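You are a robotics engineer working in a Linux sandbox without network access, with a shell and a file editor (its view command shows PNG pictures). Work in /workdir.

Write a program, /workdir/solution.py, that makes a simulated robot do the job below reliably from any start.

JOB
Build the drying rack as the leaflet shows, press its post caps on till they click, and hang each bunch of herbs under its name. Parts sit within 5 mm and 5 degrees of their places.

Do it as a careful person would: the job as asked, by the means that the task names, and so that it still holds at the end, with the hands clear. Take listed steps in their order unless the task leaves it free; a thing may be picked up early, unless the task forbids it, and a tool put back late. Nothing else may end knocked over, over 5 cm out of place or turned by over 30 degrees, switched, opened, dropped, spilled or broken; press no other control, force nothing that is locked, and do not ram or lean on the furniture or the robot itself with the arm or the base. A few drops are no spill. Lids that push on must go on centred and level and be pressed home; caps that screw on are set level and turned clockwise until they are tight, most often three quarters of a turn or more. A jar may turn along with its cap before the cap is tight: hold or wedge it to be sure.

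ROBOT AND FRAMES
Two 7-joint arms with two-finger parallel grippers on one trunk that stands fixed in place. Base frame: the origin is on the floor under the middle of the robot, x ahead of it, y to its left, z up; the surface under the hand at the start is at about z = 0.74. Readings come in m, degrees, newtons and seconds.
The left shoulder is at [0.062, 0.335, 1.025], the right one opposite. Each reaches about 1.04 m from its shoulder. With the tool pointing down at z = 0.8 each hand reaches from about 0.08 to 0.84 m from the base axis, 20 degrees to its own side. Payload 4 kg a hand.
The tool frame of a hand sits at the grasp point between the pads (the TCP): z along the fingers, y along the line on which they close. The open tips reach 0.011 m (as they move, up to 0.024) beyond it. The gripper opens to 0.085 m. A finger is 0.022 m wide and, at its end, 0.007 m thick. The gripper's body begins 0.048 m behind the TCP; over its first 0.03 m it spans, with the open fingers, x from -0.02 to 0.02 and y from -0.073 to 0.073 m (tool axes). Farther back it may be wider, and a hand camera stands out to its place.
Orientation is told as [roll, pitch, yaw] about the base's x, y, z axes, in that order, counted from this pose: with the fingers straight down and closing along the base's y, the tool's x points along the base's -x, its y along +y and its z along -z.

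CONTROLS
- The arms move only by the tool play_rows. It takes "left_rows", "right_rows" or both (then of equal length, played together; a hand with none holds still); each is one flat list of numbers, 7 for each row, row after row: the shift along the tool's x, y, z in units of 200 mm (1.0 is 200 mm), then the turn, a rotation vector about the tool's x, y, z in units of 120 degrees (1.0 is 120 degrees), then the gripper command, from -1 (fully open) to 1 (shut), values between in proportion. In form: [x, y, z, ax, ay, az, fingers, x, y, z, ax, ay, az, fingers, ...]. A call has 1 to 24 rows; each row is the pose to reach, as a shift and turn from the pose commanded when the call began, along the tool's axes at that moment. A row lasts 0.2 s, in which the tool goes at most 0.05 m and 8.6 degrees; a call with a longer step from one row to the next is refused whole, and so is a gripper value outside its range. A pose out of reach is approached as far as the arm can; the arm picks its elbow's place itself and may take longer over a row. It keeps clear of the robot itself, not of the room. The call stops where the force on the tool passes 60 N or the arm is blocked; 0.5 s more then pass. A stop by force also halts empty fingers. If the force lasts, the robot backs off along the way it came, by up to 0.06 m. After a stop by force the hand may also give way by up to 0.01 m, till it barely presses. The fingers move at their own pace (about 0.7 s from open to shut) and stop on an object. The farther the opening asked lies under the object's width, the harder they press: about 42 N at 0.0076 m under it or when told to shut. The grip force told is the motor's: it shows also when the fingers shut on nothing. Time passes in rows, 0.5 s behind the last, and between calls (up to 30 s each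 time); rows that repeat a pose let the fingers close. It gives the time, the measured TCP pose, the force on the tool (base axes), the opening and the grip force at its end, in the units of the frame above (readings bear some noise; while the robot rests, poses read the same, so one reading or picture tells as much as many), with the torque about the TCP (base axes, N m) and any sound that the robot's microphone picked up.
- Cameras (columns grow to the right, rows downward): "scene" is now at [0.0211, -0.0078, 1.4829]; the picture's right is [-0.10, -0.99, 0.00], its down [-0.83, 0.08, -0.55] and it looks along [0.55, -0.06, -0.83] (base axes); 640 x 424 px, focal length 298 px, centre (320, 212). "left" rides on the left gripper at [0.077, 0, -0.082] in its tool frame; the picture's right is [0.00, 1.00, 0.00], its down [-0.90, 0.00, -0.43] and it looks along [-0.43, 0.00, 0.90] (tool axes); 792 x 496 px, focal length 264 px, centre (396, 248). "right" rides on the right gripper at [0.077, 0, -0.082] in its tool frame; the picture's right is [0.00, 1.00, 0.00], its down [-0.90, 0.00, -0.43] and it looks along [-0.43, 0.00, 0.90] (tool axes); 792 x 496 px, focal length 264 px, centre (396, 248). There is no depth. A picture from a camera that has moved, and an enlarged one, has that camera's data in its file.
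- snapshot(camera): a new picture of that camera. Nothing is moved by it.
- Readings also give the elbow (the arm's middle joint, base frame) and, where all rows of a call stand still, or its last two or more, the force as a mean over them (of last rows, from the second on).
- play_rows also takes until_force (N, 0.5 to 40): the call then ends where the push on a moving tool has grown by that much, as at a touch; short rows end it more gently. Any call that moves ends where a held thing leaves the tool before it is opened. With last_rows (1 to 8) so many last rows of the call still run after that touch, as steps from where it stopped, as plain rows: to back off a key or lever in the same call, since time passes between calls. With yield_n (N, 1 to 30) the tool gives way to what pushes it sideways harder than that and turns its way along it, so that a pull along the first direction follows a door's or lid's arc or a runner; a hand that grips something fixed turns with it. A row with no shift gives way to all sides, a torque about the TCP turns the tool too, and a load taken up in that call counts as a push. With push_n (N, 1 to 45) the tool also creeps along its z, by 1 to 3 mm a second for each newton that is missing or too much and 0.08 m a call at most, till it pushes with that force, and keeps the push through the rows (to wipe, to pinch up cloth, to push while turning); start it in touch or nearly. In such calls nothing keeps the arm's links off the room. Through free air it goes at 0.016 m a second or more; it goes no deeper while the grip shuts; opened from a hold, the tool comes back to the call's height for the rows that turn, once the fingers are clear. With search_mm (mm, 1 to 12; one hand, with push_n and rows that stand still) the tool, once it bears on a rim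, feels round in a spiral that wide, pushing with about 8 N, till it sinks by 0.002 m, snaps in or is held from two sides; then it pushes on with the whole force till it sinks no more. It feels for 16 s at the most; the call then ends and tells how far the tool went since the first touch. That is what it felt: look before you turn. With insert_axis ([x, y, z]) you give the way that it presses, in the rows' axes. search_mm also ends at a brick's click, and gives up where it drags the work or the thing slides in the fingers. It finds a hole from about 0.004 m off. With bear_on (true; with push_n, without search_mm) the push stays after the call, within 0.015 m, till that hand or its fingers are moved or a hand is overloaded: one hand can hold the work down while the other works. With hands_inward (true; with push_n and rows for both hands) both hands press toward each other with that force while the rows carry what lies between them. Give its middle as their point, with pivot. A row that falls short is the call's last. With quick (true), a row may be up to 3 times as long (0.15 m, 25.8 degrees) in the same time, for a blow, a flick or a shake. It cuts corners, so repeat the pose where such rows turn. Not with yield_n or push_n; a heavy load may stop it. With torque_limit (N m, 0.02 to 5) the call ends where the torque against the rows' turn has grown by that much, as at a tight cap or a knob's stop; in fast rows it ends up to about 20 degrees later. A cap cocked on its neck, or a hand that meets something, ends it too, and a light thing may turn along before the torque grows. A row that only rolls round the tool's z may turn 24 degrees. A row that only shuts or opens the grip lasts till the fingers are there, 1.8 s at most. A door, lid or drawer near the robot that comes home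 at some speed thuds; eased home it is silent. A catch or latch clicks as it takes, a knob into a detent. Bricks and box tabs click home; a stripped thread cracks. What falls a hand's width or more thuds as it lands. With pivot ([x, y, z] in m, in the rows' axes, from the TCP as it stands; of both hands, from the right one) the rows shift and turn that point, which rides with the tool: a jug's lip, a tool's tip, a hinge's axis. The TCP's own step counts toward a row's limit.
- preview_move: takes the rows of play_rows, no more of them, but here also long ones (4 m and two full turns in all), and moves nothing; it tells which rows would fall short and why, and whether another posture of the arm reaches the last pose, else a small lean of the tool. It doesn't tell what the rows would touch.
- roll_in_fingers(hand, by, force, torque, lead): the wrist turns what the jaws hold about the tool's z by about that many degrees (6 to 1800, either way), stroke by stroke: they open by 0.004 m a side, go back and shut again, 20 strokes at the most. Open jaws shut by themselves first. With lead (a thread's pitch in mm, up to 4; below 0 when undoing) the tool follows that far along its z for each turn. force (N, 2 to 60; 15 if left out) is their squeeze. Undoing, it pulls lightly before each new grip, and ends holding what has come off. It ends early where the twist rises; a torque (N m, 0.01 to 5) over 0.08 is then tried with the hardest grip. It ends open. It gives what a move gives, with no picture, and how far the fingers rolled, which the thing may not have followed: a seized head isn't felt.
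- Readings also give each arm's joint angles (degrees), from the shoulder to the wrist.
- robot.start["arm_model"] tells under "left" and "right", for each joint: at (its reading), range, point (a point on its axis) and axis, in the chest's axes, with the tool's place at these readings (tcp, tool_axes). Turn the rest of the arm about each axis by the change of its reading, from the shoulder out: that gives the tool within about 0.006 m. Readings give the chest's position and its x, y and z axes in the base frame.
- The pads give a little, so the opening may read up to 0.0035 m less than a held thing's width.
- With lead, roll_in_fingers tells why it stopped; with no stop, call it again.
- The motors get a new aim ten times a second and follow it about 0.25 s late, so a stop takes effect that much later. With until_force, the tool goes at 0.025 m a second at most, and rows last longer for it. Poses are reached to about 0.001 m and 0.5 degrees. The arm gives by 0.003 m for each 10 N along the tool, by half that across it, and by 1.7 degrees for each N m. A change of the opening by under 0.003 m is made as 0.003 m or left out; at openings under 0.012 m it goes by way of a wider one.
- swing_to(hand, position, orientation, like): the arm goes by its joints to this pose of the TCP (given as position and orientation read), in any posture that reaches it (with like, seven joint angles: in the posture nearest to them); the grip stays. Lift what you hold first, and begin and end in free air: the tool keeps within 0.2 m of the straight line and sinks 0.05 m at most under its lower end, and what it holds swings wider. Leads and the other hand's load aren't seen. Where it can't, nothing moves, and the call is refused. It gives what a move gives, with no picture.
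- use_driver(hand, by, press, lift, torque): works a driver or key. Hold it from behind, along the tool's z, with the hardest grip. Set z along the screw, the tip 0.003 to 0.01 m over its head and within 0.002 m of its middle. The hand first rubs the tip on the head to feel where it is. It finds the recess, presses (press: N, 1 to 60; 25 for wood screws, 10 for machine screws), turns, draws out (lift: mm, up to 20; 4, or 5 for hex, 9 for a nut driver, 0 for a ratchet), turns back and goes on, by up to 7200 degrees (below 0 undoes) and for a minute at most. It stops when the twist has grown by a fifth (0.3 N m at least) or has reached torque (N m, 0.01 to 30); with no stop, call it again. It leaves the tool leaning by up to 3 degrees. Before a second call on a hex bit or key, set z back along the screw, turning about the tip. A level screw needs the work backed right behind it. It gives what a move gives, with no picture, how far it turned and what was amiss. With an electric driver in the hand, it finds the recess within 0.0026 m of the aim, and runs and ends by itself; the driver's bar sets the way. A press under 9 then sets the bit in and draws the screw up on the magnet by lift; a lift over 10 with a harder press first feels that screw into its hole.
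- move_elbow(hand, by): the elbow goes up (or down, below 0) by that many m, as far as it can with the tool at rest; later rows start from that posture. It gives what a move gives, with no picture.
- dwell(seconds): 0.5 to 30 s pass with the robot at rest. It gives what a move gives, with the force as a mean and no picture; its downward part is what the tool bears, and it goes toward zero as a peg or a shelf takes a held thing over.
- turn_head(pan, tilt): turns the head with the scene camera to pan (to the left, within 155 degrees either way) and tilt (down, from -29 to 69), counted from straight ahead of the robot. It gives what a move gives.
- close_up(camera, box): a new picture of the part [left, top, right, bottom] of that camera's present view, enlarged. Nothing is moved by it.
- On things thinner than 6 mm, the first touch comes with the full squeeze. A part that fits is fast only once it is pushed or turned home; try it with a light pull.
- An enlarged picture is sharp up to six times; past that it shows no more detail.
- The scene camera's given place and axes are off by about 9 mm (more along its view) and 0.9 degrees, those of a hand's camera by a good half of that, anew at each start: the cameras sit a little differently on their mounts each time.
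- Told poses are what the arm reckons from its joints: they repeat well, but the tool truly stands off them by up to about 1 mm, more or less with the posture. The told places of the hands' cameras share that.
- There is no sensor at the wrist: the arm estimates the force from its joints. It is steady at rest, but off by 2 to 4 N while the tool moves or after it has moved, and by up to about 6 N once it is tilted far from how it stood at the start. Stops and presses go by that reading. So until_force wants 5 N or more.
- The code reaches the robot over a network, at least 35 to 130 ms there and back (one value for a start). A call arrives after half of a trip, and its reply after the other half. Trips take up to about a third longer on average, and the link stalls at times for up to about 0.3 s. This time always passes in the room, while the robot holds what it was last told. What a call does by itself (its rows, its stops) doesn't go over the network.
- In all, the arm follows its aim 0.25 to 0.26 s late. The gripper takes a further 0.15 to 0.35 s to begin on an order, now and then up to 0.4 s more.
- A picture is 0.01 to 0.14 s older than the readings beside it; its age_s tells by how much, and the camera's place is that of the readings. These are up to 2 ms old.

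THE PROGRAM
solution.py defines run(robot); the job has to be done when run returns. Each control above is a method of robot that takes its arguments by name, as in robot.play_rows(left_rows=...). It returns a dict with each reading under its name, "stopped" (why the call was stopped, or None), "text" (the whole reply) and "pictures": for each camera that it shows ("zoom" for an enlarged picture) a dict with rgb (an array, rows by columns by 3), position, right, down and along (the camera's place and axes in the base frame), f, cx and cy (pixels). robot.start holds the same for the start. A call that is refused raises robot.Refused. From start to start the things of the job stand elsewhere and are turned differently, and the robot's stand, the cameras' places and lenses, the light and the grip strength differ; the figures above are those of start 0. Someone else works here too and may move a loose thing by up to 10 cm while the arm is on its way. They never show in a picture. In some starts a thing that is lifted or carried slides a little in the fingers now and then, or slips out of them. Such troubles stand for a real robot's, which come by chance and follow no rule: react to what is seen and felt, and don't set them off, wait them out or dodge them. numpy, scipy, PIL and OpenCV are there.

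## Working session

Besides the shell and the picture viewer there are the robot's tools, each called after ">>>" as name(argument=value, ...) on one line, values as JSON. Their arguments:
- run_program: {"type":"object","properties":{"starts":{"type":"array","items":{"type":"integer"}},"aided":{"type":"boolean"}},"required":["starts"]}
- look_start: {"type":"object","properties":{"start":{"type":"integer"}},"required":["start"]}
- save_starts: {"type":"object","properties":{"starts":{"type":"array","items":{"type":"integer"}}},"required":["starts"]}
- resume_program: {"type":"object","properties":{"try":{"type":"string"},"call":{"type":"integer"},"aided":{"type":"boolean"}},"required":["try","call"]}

Start 0 reads:
time: 0.0
left_position: [0.4525, 0.0847, 1.0536]
left_orientation: [0.0, 0.0, 0.0]
left_wrist_force: [0.0, 0.0, 0.0]
left_wrist_torque: [0.0, 0.0, 0.0]
left_width: 0.0853
left_finger_force: 0.1
left_joint angles: [18.2, 22.9, -20.9, 78.0, 8.0, 80.6, 141.0]
left_elbow: [0.2151, 0.2851, 1.413]
right_position: [0.4654, -0.3952, 1.0117]
right_orientation: [0.0, 0.0, -0.1]
right_wrist_force: [0.0, 0.0, 0.0]
right_wrist_torque: [0.0, 0.0, 0.0]
right_width: 0.0853
right_finger_force: 0.1
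right_joint angles: [41.7, 31.8, 80.5, 95.9, -31.9, 80.0, -136.7]
right_elbow: [0.237, -0.1872, 1.3788]
chest position: [-0.0002, 0.0001, 1.0249]
chest axes: [[1.0, -0.0002, 0.0], [0.0002, 1.0, 0.0], [0.0, 0.0, 1.0]]
head pan, tilt: [-5.8, 56.5]
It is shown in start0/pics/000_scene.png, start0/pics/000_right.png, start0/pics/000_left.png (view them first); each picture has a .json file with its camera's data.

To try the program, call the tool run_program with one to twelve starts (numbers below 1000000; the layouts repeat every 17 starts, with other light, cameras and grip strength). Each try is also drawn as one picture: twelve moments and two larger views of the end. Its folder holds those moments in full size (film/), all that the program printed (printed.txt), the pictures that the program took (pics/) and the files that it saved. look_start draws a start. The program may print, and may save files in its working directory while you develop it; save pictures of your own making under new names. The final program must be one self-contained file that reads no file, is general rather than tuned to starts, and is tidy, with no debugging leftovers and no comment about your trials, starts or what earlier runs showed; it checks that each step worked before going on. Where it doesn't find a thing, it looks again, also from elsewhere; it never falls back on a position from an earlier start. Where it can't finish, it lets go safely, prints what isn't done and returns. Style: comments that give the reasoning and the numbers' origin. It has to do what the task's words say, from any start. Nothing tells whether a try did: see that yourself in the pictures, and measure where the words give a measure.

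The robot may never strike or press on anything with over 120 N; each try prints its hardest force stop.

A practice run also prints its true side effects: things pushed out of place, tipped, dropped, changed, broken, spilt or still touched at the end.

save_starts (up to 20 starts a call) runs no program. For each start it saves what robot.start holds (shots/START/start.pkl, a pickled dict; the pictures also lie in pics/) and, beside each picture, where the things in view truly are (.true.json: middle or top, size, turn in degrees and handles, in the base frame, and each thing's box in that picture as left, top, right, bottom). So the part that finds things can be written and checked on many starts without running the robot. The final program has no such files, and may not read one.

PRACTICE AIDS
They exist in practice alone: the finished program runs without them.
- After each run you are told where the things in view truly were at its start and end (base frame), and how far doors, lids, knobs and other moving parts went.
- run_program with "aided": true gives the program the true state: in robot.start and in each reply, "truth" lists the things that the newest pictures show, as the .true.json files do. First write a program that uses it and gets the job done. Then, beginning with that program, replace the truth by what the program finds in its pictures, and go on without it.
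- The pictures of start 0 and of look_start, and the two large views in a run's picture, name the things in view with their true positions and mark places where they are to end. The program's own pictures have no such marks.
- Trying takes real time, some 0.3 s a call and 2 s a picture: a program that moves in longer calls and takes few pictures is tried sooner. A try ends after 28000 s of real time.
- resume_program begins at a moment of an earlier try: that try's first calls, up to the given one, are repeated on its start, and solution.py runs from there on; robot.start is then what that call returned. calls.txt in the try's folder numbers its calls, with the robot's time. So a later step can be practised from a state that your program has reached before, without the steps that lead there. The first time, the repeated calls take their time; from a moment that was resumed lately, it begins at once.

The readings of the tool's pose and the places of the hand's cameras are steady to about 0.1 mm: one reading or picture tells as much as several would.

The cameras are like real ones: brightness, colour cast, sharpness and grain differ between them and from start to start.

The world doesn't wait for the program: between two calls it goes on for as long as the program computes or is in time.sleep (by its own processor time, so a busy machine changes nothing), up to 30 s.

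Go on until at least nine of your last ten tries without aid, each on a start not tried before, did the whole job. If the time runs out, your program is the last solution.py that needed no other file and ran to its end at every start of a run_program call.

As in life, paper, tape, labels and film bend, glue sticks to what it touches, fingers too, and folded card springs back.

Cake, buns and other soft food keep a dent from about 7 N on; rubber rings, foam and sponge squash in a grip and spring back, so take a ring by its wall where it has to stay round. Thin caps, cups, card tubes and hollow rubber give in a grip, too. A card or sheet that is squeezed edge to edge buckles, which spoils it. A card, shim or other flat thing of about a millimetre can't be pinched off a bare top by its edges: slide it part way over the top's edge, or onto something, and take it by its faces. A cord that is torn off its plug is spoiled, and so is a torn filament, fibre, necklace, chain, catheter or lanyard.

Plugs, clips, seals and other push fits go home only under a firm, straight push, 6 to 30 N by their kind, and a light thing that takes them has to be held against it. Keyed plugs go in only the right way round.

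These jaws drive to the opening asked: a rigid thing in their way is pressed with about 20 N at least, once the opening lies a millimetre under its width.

```bash
cd /workdir; ls -laR . | head -50; cat start0/pics/*.json; nproc; python3 -V; pip list 2>/dev/null
```

```text
.:
total 16
drwxr-xr-x  4 agent agent 4096 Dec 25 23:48 .
drwxr-xr-x 22 root  root  4096 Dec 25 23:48 ..
drwxr-xr-x  2 agent agent 4096 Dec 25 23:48 pics
drwxr-xr-x  3 agent agent 4096 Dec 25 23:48 start0

./pics:
total 8
drwxr-xr-x 2 agent agent 4096 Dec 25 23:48 .
drwxr-xr-x 4 agent agent 4096 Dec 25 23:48 ..

./start0:
total 12
drwxr-xr-x 3 agent agent 4096 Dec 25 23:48 .
drwxr-xr-x 4 agent agent 4096 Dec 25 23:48 ..
drwxr-xr-x 2 agent agent 4096 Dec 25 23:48 pics

./start0/pics:
total 1508
drwxr-xr-x 2 agent agent   4096 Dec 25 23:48 .
drwxr-xr-x 3 agent agent   4096 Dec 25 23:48 ..
-rw-r--r-- 1 agent agent    197 Jan  1  1970 000_left.json
-rw-r--r-- 1 agent agent 600029 Jan  1  1970 000_left.png
-rw-r--r-- 1 agent agent    196 Jan  1  1970 000_right.json
-rw-r--r-- 1 agent agent 497939 Jan  1  1970 000_right.png
-rw-r--r-- 1 agent agent    199 Jan  1  1970 000_scene.json
-rw-r--r-- 1 agent agent 421317 Jan  1  1970 000_scene.png
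{"position": [0.3751, 0.0843, 1.1342], "right": [-0.0019, 1.0, -0.0011], "down": [0.9036, 0.0021, 0.4283], "along": [0.4283, -0.0002, -0.9036], "f": 263.5, "cx": 396.0, "cy": 248.0, "age_s": 0.047}{"position": [0.388, -0.395, 1.0933], "right": [-0.0002, 1.0, -0.0009], "down": [0.9032, 0.0005, 0.4293], "along": [0.4294, -0.0008, -0.9032], "f": 263.5, "cx": 396.0, "cy": 248.0, "age_s": 0.014}{"position": [0.0211, -0.0078, 1.4829], "right": [-0.1006, -0.9949, 0.0], "down": [-0.8298, 0.0839, -0.5517], "along": [0.5489, -0.0555, -0.834], "f": 297.8, "cx": 320.0, "cy": 212.0, "age_s": 0.032}2
Python 3.13.15
```

View /workdir/start0/pics/000_scene.png

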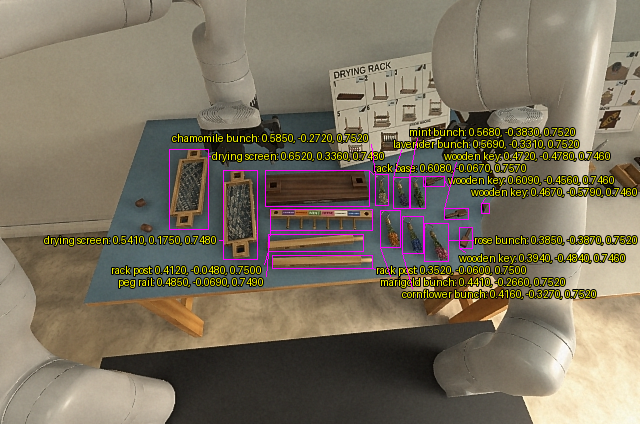

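View /workdir/start0/pics/000_left.png

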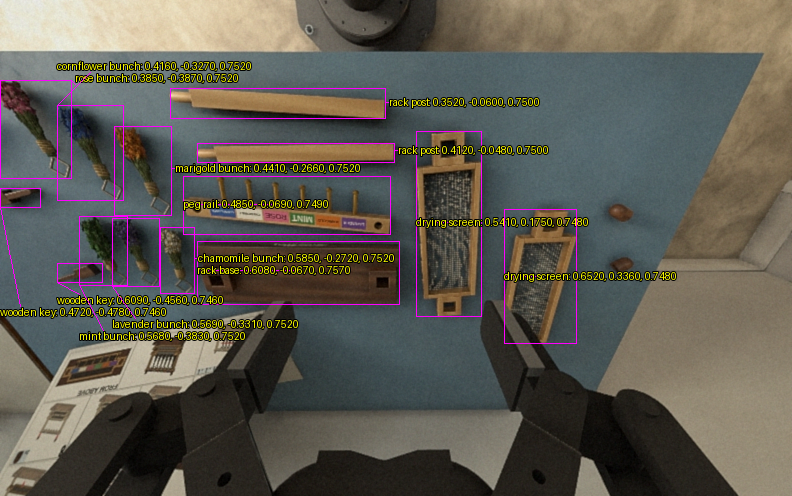

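View /workdir/start0/pics/000_right.png

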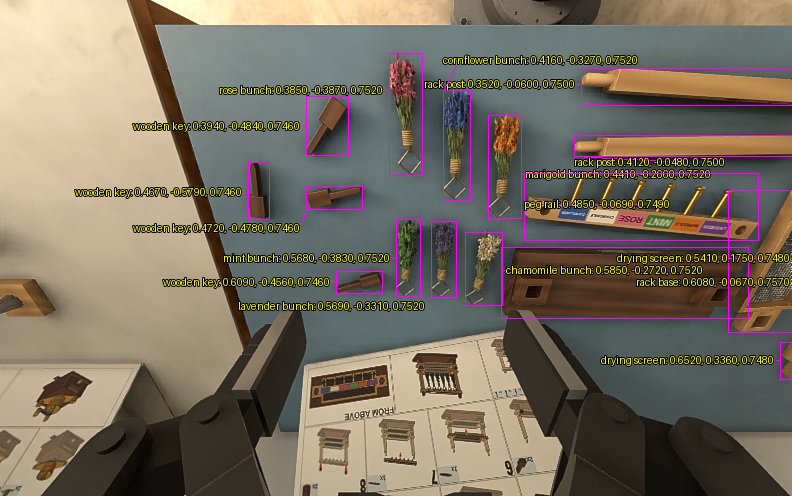

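>>> save_starts(starts=[0,1,2,3,4,5,6,7,8,9,10,11,12,13,14,15,16])

```text
shots/0: start.pkl, pics/000_scene.true.json, pics/000_right.true.json, pics/000_left.true.json
shots/1: start.pkl, pics/000_scene.true.json, pics/000_right.true.json, pics/000_left.true.json
shots/2: start.pkl, pics/000_scene.true.json, pics/000_right.true.json, pics/000_left.true.json
shots/3: start.pkl, pics/000_scene.true.json, pics/000_right.true.json, pics/000_left.true.json
shots/4: start.pkl, pics/000_scene.true.json, pics/000_right.true.json, pics/000_left.true.json
shots/5: start.pkl, pics/000_scene.true.json, pics/000_right.true.json, pics/000_left.true.json
shots/6: start.pkl, pics/000_scene.true.json, pics/000_right.true.json, pics/000_left.true.json
shots/7: start.pkl, pics/000_scene.true.json, pics/000_right.true.json, pics/000_left.true.json
shots/8: start.pkl, pics/000_scene.true.json, pics/000_right.true.json, pics/000_left.true.json
shots/9: start.pkl, pics/000_scene.true.json, pics/000_right.true.json, pics/000_left.true.json
shots/10: start.pkl, pics/000_scene.true.json, pics/000_right.true.json, pics/000_left.true.json
shots/11: start.pkl, pics/000_scene.true.json, pics/000_right.true.json, pics/000_left.true.json
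shots/12: start.pkl, pics/000_scene.true.json, pics/000_right.true.json, pics/000_left.true.json
shots/13: start.pkl, pics/000_scene.true.json, pics/000_right.true.json, pics/000_left.true.json
shots/14: start.pkl, pics/000_scene.true.json, pics/000_right.true.json, pics/000_left.true.json
shots/15: start.pkl, pics/000_scene.true.json, pics/000_right.true.json, pics/000_left.true.json
shots/16: start.pkl, pics/000_scene.true.json, pics/000_right.true.json, pics/000_left.true.json
```

```bash
cd /workdir; cat > solution.py <<'EOF'
import numpy as np
def run(robot):
    s = robot.start
    print({k:v for k,v in s.items() if k not in ('pictures',)})
    r = robot.close_up(camera="scene", box=[320,45,460,165])
    print(r['text'])
    r = robot.close_up(camera="scene", box=[320,45,400,115])
    r = robot.close_up(camera="scene", box=[250,160,390,280])
    r = robot.close_up(camera="right", box=[280,320,560,496])
    r = robot.close_up(camera="right", box=[500,160,780,336])
    r = robot.close_up(camera="right", box=[230,40,540,320])
EOF
```

```text
(no output)
```

>>> run_program(starts=[0], aided=true)

```text
start 0: the program ran to its end; ended at 1 s after 6 calls; force stops 0; side effects: none; picture: runs/002_start0/film.png
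truly, at the start (base frame, m): rack base middle [0.608, -0.067, 0.757], turned -91.0 degrees; rack post middle [0.352, -0.06, 0.75], turned 87.0 degrees; drying screen middle [0.541, 0.175, 0.748], turned 5.0 degrees; wooden key middle [0.467, -0.579, 0.746], turned 83.0 degrees; wooden key middle [0.609, -0.456, 0.746], turned -162.0 degrees; rack post middle [0.412, -0.048, 0.75], turned 91.0 degrees; drying screen middle [0.652, 0.336, 0.748], turned 2.0 degrees; wooden key middle [0.394, -0.484, 0.746], turned -128.0 degrees; wooden key middle [0.472, -0.478, 0.746], turned 12.0 degrees; lavender bunch middle [0.569, -0.331, 0.752], turned -89.0 degrees; marigold bunch middle [0.441, -0.266, 0.752], turned -86.0 degrees; mint bunch middle [0.568, -0.383, 0.752], turned -92.0 degrees; rose bunch middle [0.385, -0.387, 0.752], turned -83.0 degrees; chamomile bunch middle [0.585, -0.272, 0.752], turned -96.0 degrees; cornflower bunch middle [0.416, -0.327, 0.752], turned -86.0 degrees; peg rail middle [0.485, -0.069, 0.749], turned -96.0 degrees
truly, at the end (base frame, m): rack base middle [0.608, -0.067, 0.757], turned -91.0 degrees; rack post middle [0.352, -0.06, 0.75], turned 87.0 degrees; drying screen middle [0.541, 0.175, 0.748], turned 5.0 degrees; wooden key middle [0.467, -0.579, 0.746], turned 83.0 degrees; wooden key middle [0.609, -0.456, 0.746], turned -162.0 degrees; rack post middle [0.412, -0.048, 0.75], turned 91.0 degrees; drying screen middle [0.652, 0.336, 0.748], turned 2.0 degrees; wooden key middle [0.394, -0.484, 0.746], turned -128.0 degrees; wooden key middle [0.472, -0.478, 0.746], turned 12.0 degrees; lavender bunch middle [0.569, -0.331, 0.752], turned -89.0 degrees; marigold bunch middle [0.441, -0.266, 0.752], turned -86.0 degrees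; mint bunch middle [0.568, -0.383, 0.752], turned -92.0 degrees; rose bunch middle [0.385, -0.387, 0.752], turned -83.0 degrees; chamomile bunch middle [0.585, -0.272, 0.752], turned -96.0 degrees; cornflower bunch middle [0.416, -0.327, 0.752], turned -86.0 degrees; peg rail middle [0.485, -0.069, 0.749], turned -96.0 degrees
0.124], 'yaw': -89.0, 'tilt': 90, 'foot_top_z': [0.74, 0.764]}, {'name': 'marigold bunch', 'centre': [0.441, -0.266, 0.752], 'size': [0.032, 0.024, 0.124], 'yaw': -86.0, 'tilt': 90, 'foot_top_z': [0.74, 0.764]}, {'name': 'mint bunch', 'centre': [0.568, -0.383, 0.752], 'size': [0.032, 0.024, 0.124], 'yaw': -92.0, 'tilt': 90, 'foot_top_z': [0.74, 0.764]}, {'name': 'rose bunch', 'centre': [0.385, -0.387, 0.752], 'size': [0.032, 0.024, 0.124], 'yaw': -83.0, 'tilt': 90, 'foot_top_z': [0.74, 0.764]}, {'name': 'chamomile bunch', 'centre': [0.585, -0.272, 0.752], 'size': [0.032, 0.024, 0.124], 'yaw': -96.0, 'tilt': 90, 'foot_top_z': [0.74, 0.764]}, {'name': 'cornflower bunch', 'centre': [0.416, -0.327, 0.752], 'size': [0.032, 0.024, 0.124], 'yaw': -86.0, 'tilt': 90, 'foot_top_z': [0.74, 0.764]}, {'name': 'peg rail', 'centre': [0.485, -0.069, 0.749], 'size': [0.304, 0.061, 0.018], 'yaw': -96.0, 'tilt': 0, 'foot_top_z': [0.74, 0.758]}], 'arm_model': {'left': {'at': [18.22, 22.89, -20.88, 77.96, 8.03, 80.61, 141.04], 'range': [[-175.0, 175.0], [-126.0, 126.0], [-175.0, 175.0], [2.0, 145.0], [-175.0, 175.0], [-117.0, 117.0], [-175.0, 175.0]], 'point': [[0.06, 0.33, -0.1284], [0.0617, 0.3351, 0.0], [0.1414, 0.3156, 0.1938], [0.2153, 0.285, 0.3885], [0.3714, 0.1508, 0.3554], [0.4527, 0.085, 0.3381], [0.4524, 0.0848, 0.1706]], 'axis': [[0.0, 0.0, -1.0], [0.3127, 0.9498, 0.0], [0.3695, -0.1216, 0.9213], [0.604, 0.7848, -0.1386], [0.7677, -0.6197, -0.1633], [0.628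, 0.7782, -0.0009], [-0.0006, -0.0007, -1.0]], 'slides': [False, False, False, False, False, False, False], 'tcp': [0.4524, 0.0847, 0.0286], 'tool_axes': [[-1.0, -0.001, 0.0006], [-0.001, 1.0, -0.0007], [-0.0006, -0.0007, -1.0]]}, 'right': {'at': [41.66, 31.81, 80.52, 95.86, -31.86, 80.0, -136.69], 'range': [[-175.0, 175.0], [-126.0, 126.0], [-175.0, 175.0], [2.0, 145.0], [-175.0, 175.0], [-117.0, 117.0], [-175.0, 175.0]], 'point': [[0.06, -0.33, -0.1284], [0.0636, -0.334, 0.0], [0.1507, -0.2651, 0.1788], [0.2368, -0.187, 0.3543], [0.3893, -0.3237, 0.3148], [0.4653, -0.3952, 0.2965], [0.4655, -0.3951, 0.129]], 'axis': [[0.0, 0.0, 1.0], [-0.6647, 0.7471, 0.0], [-0.3938, -0.3503, -0.8498], [0.5167, 0.6803, -0.5199], [-0.716, 0.6763, 0.1732], [0.6866, 0.727, 0.0], [-0.0003, 0.0003, 1.0]], 'slides': [False, False, False, False, False, False, False], 'tcp': [0.4655, -0.3951, -0.013], 'tool_axes': [[-1.0, 0.0009, -0.0003], [0.0009, 1.0, -0.0003], [0.0003, -0.0003, -1.0]]}}}
3.53 times; it has an f, cx and cy of its own
```

```bash
cd /workdir; ls -R runs | head -50; head -c 5000 runs/002_start0/printed.txt; echo; cat runs/002_start0/calls.txt; cat shots/0/pics/000_left.true.json
```

```text
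runs:
002_start0

runs/002_start0:
calls.txt
film
film.png
pics
printed.txt
solution.py

runs/002_start0/film:
00_0s.png
01_0s.png
02_0s.png
03_0s.png
04_0s.png
05_0s.png
06_1s.png
07_1s.png
08_1s.png
09_1s.png
10_1s.png
11_1s.png

runs/002_start0/pics:
000_left.json
000_left.png
000_right.json
000_right.png
000_scene.json
000_scene.png
001_zoom.json
001_zoom.png
002_zoom.json
002_zoom.png
003_zoom.json
003_zoom.png
004_zoom.json
004_zoom.png
005_zoom.json
005_zoom.png
006_zoom.json
006_zoom.png
{'stopped': None, 'text': 'time: 0.0\nleft_position: [0.4525, 0.0847, 1.0536]\nleft_orientation: [0.0, 0.0, 0.0]\nleft_wrist_force: [0.0, 0.0, 0.0]\nleft_wrist_torque: [0.0, 0.0, 0.0]\nleft_width: 0.0853\nleft_finger_force: 0.1\nleft_joint angles: [18.2, 22.9, -20.9, 78.0, 8.0, 80.6, 141.0]\nleft_elbow: [0.2151, 0.2851, 1.413]\nright_position: [0.4654, -0.3952, 1.0117]\nright_orientation: [0.0, 0.0, -0.1]\nright_wrist_force: [0.0, 0.0, 0.0]\nright_wrist_torque: [0.0, 0.0, 0.0]\nright_width: 0.0853\nright_finger_force: 0.1\nright_joint angles: [41.7, 31.8, 80.5, 95.9, -31.9, 80.0, -136.7]\nright_elbow: [0.237, -0.1872, 1.3788]\nchest position: [-0.0002, 0.0001, 1.0249]\nchest axes: [[1.0, -0.0002, 0.0], [0.0002, 1.0, 0.0], [0.0, 0.0, 1.0]]\nhead pan, tilt: [-5.8, 56.5]', 'time': 0.0, 'left_position': [0.4525, 0.0847, 1.0536], 'left_orientation': [0.0, 0.0, 0.0], 'left_wrist_force': [0.0, 0.0, 0.0], 'left_wrist_torque': [0.0, 0.0, 0.0], 'left_width': 0.0853, 'left_finger_force': 0.1, 'left_joint angles': [18.2, 22.9, -20.9, 78.0, 8.0, 80.6, 141.0], 'left_elbow': [0.2151, 0.2851, 1.413], 'right_position': [0.4654, -0.3952, 1.0117], 'right_orientation': [0.0, 0.0, -0.1], 'right_wrist_force': [0.0, 0.0, 0.0], 'right_wrist_torque': [0.0, 0.0, 0.0], 'right_width': 0.0853, 'right_finger_force':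 0.1, 'right_joint angles': [41.7, 31.8, 80.5, 95.9, -31.9, 80.0, -136.7], 'right_elbow': [0.237, -0.1872, 1.3788], 'chest position': [-0.0002, 0.0001, 1.0249], 'chest axes': [[1.0, -0.0002, 0.0], [0.0002, 1.0, 0.0], [0.0, 0.0, 1.0]], 'head pan, tilt': [-5.8, 56.5], 'truth': [{'name': 'rack base', 'centre': [0.608, -0.067, 0.757], 'size': [0.32, 0.11, 0.034], 'yaw': -91.0, 'tilt': 0, 'foot_top_z': [0.74, 0.774]}, {'name': 'rack post', 'centre': [0.352, -0.06, 0.75], 'size': [0.02, 0.02, 0.27], 'yaw': 87.0, 'tilt': 90, 'foot_top_z': [0.74, 0.76]}, {'name': 'drying screen', 'centre': [0.541, 0.175, 0.748], 'size': [0.312, 0.09, 0.016], 'yaw': 5.0, 'tilt': 0, 'foot_top_z': [0.74, 0.756]}, {'name': 'wooden key', 'centre': [0.467, -0.579, 0.746], 'size': [0.02, 0.071, 0.012], 'yaw': 83.0, 'tilt': 0, 'foot_top_z': [0.74, 0.752]}, {'name': 'wooden key', 'centre': [0.609, -0.456, 0.746], 'size': [0.02, 0.071, 0.012], 'yaw': -162.0, 'tilt': 0, 'foot_top_z': [0.74, 0.752]}, {'name': 'rack post', 'centre': [0.412, -0.048, 0.75], 'size': [0.02, 0.02, 0.27], 'yaw': 91.0, 'tilt': 90, 'foot_top_z': [0.74, 0.76]}, {'name': 'drying screen', 'centre': [0.652, 0.336, 0.748], 'size': [0.312, 0.09, 0.016], 'yaw': 2.0, 'tilt': 0, 'foot_top_z': [0.74, 0.756]}, {'name': 'wooden key', 'centre': [0.394, -0.484, 0.746], 'size': [0.02, 0.071, 0.012], 'yaw': -128.0, 'tilt': 0, 'foot_top_z': [0.74, 0.752]}, {'name': 'wooden key', 'centre': [0.472, -0.478, 0.746], 'size': [0.02, 0.071, 0.012], 'yaw': 12.0, 'tilt': 0, 'foot_top_z': [0.74, 0.752]}, {'name': 'lavender bunch', 'centre': [0.569, -0.331, 0.752], 'size': [0.032, 0.024, 0.124], 'yaw': -89.0, 'tilt': 90, 'foot_top_z': [0.74, 0.764]}, {'name': 'marigold bunch', 'centre': [0.441, -0.266, 0.752], 'size': [0.032, 0.024, 0.124], 'yaw': -86.0, 'tilt':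 90, 'foot_top_z': [0.74, 0.764]}, {'name': 'mint bunch', 'centre': [0.568, -0.383, 0.752], 'size': [0.032, 0.024, 0.124], 'yaw': -92.0, 'tilt': 90, 'foot_top_z': [0.74, 0.764]}, {'name': 'rose bunch', 'centre': [0.385, -0.387, 0.752], 'size': [0.032, 0.024, 0.124], 'yaw': -83.0, 'tilt': 90, 'foot_top_z': [0.74, 0.764]}, {'name': 'chamomile bunch', 'centre': [0.585, -0.272, 0.752], 'size': [0.032, 0.024, 0.124], 'yaw': -96.0, 'tilt': 90, 'foot_top_z': [0.74, 0.764]}, {'name': 'cornflower bunch', 'centre': [0.416, -0.327, 0.752], 'size': [0.032, 0.024, 0.124], 'yaw': -86.0, 'tilt': 90, 'foot_top_z': [0.74, 0.764]}, {'name': 'peg rail', 'centre': [0.485, -0.069, 0.749], 'size': [0.304, 0.061, 0.018], 'yaw': -96.0, 'tilt': 0, 'foot_top_z': [0.74, 0.758]}], 'arm_model': {'left': {'at': [18.22, 22.89, -20.88, 77.96, 8.03, 80.61, 141.04], 'range': [[-175.0, 175.0], [-126.0, 126.0], [-175.0, 175.0], [2.0, 145.0], [-175.0, 175.0], [-117.0, 117.0], [-175.0, 175.0]], 'point': [[0.06, 0.33, -0.1284], [0.0617, 0.3351, 0.0], [0.1414, 0.3156, 0.1938], [0.2153, 0.285, 0.3885], [0.3714, 0.1508, 0.3554], [0.4527, 0.085, 0.3381], [0.4524, 0.0848, 0.1706]], 'axis': [[0.0, 0.0, -1.0], [0.3127, 0.9498, 0.0], [0.3695, -0.1216, 0.9213], [0.604, 0.7848, -0.1386], [0.7677, -0.6197, -0.1633], [0.628, 0.7782, -0.0009], [-0.0006, -0.0007, -1.0]], 'slides': [False, False, False, False, False, False, False], 'tcp': [0.4524, 0.0847, 0.0286], 'tool_axes': [[-1.0, -0.001, 0.0006], [-0.001, 1.0, -0.0007], [-0.0006, -0.0007, -1.0]]}, 'right': {'at': [41.66, 31.81, 80.52, 95.86, -31.86, 80.0, -136.69], 'range': [[-175.0, 175.0], [-126.0, 126.0], [-175.0, 175.0], [2.0, 145.0], [-175.0, 175.0], [-117.0, 117.0], [-175.0, 175.0]], 'point': [[0.06, -0.33, -0.1284], [0.0636, -0.334, 0.0], [0.1507, -0.2651, 0.1788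], [0.2368, -0.187, 0.3543], [0.3893, -0.3237, 0.3148], [0.4653, -0.3952, 0.2965], [0.46
1 0.1 s close_up
2 0.2 s close_up
3 0.3 s close_up
4 0.3 s close_up
5 0.4 s close_up
6 0.5 s close_up
{"time_s": 0.0, "things": [{"name": "rack base", "centre": [0.608, -0.067, 0.757], "size": [0.32, 0.11, 0.034], "yaw": -91.0, "tilt": 0, "foot_top_z": [0.74, 0.774], "box": [197, 241, 399, 304]}, {"name": "rack post", "centre": [0.352, -0.06, 0.75], "size": [0.02, 0.02, 0.27], "yaw": 87.0, "tilt": 90, "foot_top_z": [0.74, 0.76], "box": [170, 88, 385, 118]}, {"name": "drying screen", "centre": [0.541, 0.175, 0.748], "size": [0.312, 0.09, 0.016], "yaw": 5.0, "tilt": 0, "foot_top_z": [0.74, 0.756], "box": [416, 131, 481, 316]}, {"name": "wooden key", "centre": [0.467, -0.579, 0.746], "size": [0.02, 0.071, 0.012], "yaw": 83.0, "tilt": 0, "foot_top_z": [0.74, 0.752]}, {"name": "wooden key", "centre": [0.609, -0.456, 0.746], "size": [0.02, 0.071, 0.012], "yaw": -162.0, "tilt": 0, "foot_top_z": [0.74, 0.752], "box": [57, 263, 102, 282]}, {"name": "rack post", "centre": [0.412, -0.048, 0.75], "size": [0.02, 0.02, 0.27], "yaw": 91.0, "tilt": 90, "foot_top_z": [0.74, 0.76], "box": [197, 143, 394, 162]}, {"name": "drying screen", "centre": [0.652, 0.336, 0.748], "size": [0.312, 0.09, 0.016], "yaw": 2.0, "tilt": 0, "foot_top_z": [0.74, 0.756], "box": [504, 209, 576, 343]}, {"name": "wooden key", "centre": [0.394, -0.484, 0.746], "size": [0.02, 0.071, 0.012], "yaw": -128.0, "tilt": 0, "foot_top_z": [0.74, 0.752]}, {"name": "wooden key", "centre": [0.472, -0.478, 0.746], "size": [0.02, 0.071, 0.012], "yaw": 12.0, "tilt": 0, "foot_top_z": [0.74, 0.752], "box": [0, 188, 40, 207]}, {"name": "lavender bunch", "centre": [0.569, -0.331, 0.752], "size": [0.032, 0.024, 0.124], "yaw": -89.0, "tilt": 90, "foot_top_z":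 [0.74, 0.764], "box": [112, 218, 159, 286]}, {"name": "marigold bunch", "centre": [0.441, -0.266, 0.752], "size": [0.032, 0.024, 0.124], "yaw": -86.0, "tilt": 90, "foot_top_z": [0.74, 0.764], "box": [114, 126, 171, 215]}, {"name": "mint bunch", "centre": [0.568, -0.383, 0.752], "size": [0.032, 0.024, 0.124], "yaw": -92.0, "tilt": 90, "foot_top_z": [0.74, 0.764], "box": [79, 216, 127, 285]}, {"name": "rose bunch", "centre": [0.385, -0.387, 0.752], "size": [0.032, 0.024, 0.124], "yaw": -83.0, "tilt": 90, "foot_top_z": [0.74, 0.764], "box": [0, 80, 71, 178]}, {"name": "chamomile bunch", "centre": [0.585, -0.272, 0.752], "size": [0.032, 0.024, 0.124], "yaw": -96.0, "tilt": 90, "foot_top_z": [0.74, 0.764], "box": [160, 227, 194, 293]}, {"name": "cornflower bunch", "centre": [0.416, -0.327, 0.752], "size": [0.032, 0.024, 0.124], "yaw": -86.0, "tilt": 90, "foot_top_z": [0.74, 0.764], "box": [57, 105, 123, 200]}, {"name": "peg rail", "centre": [0.485, -0.069, 0.749], "size": [0.304, 0.061, 0.018], "yaw": -96.0, "tilt": 0, "foot_top_z": [0.74, 0.758], "box": [183, 176, 390, 234]}]}
```

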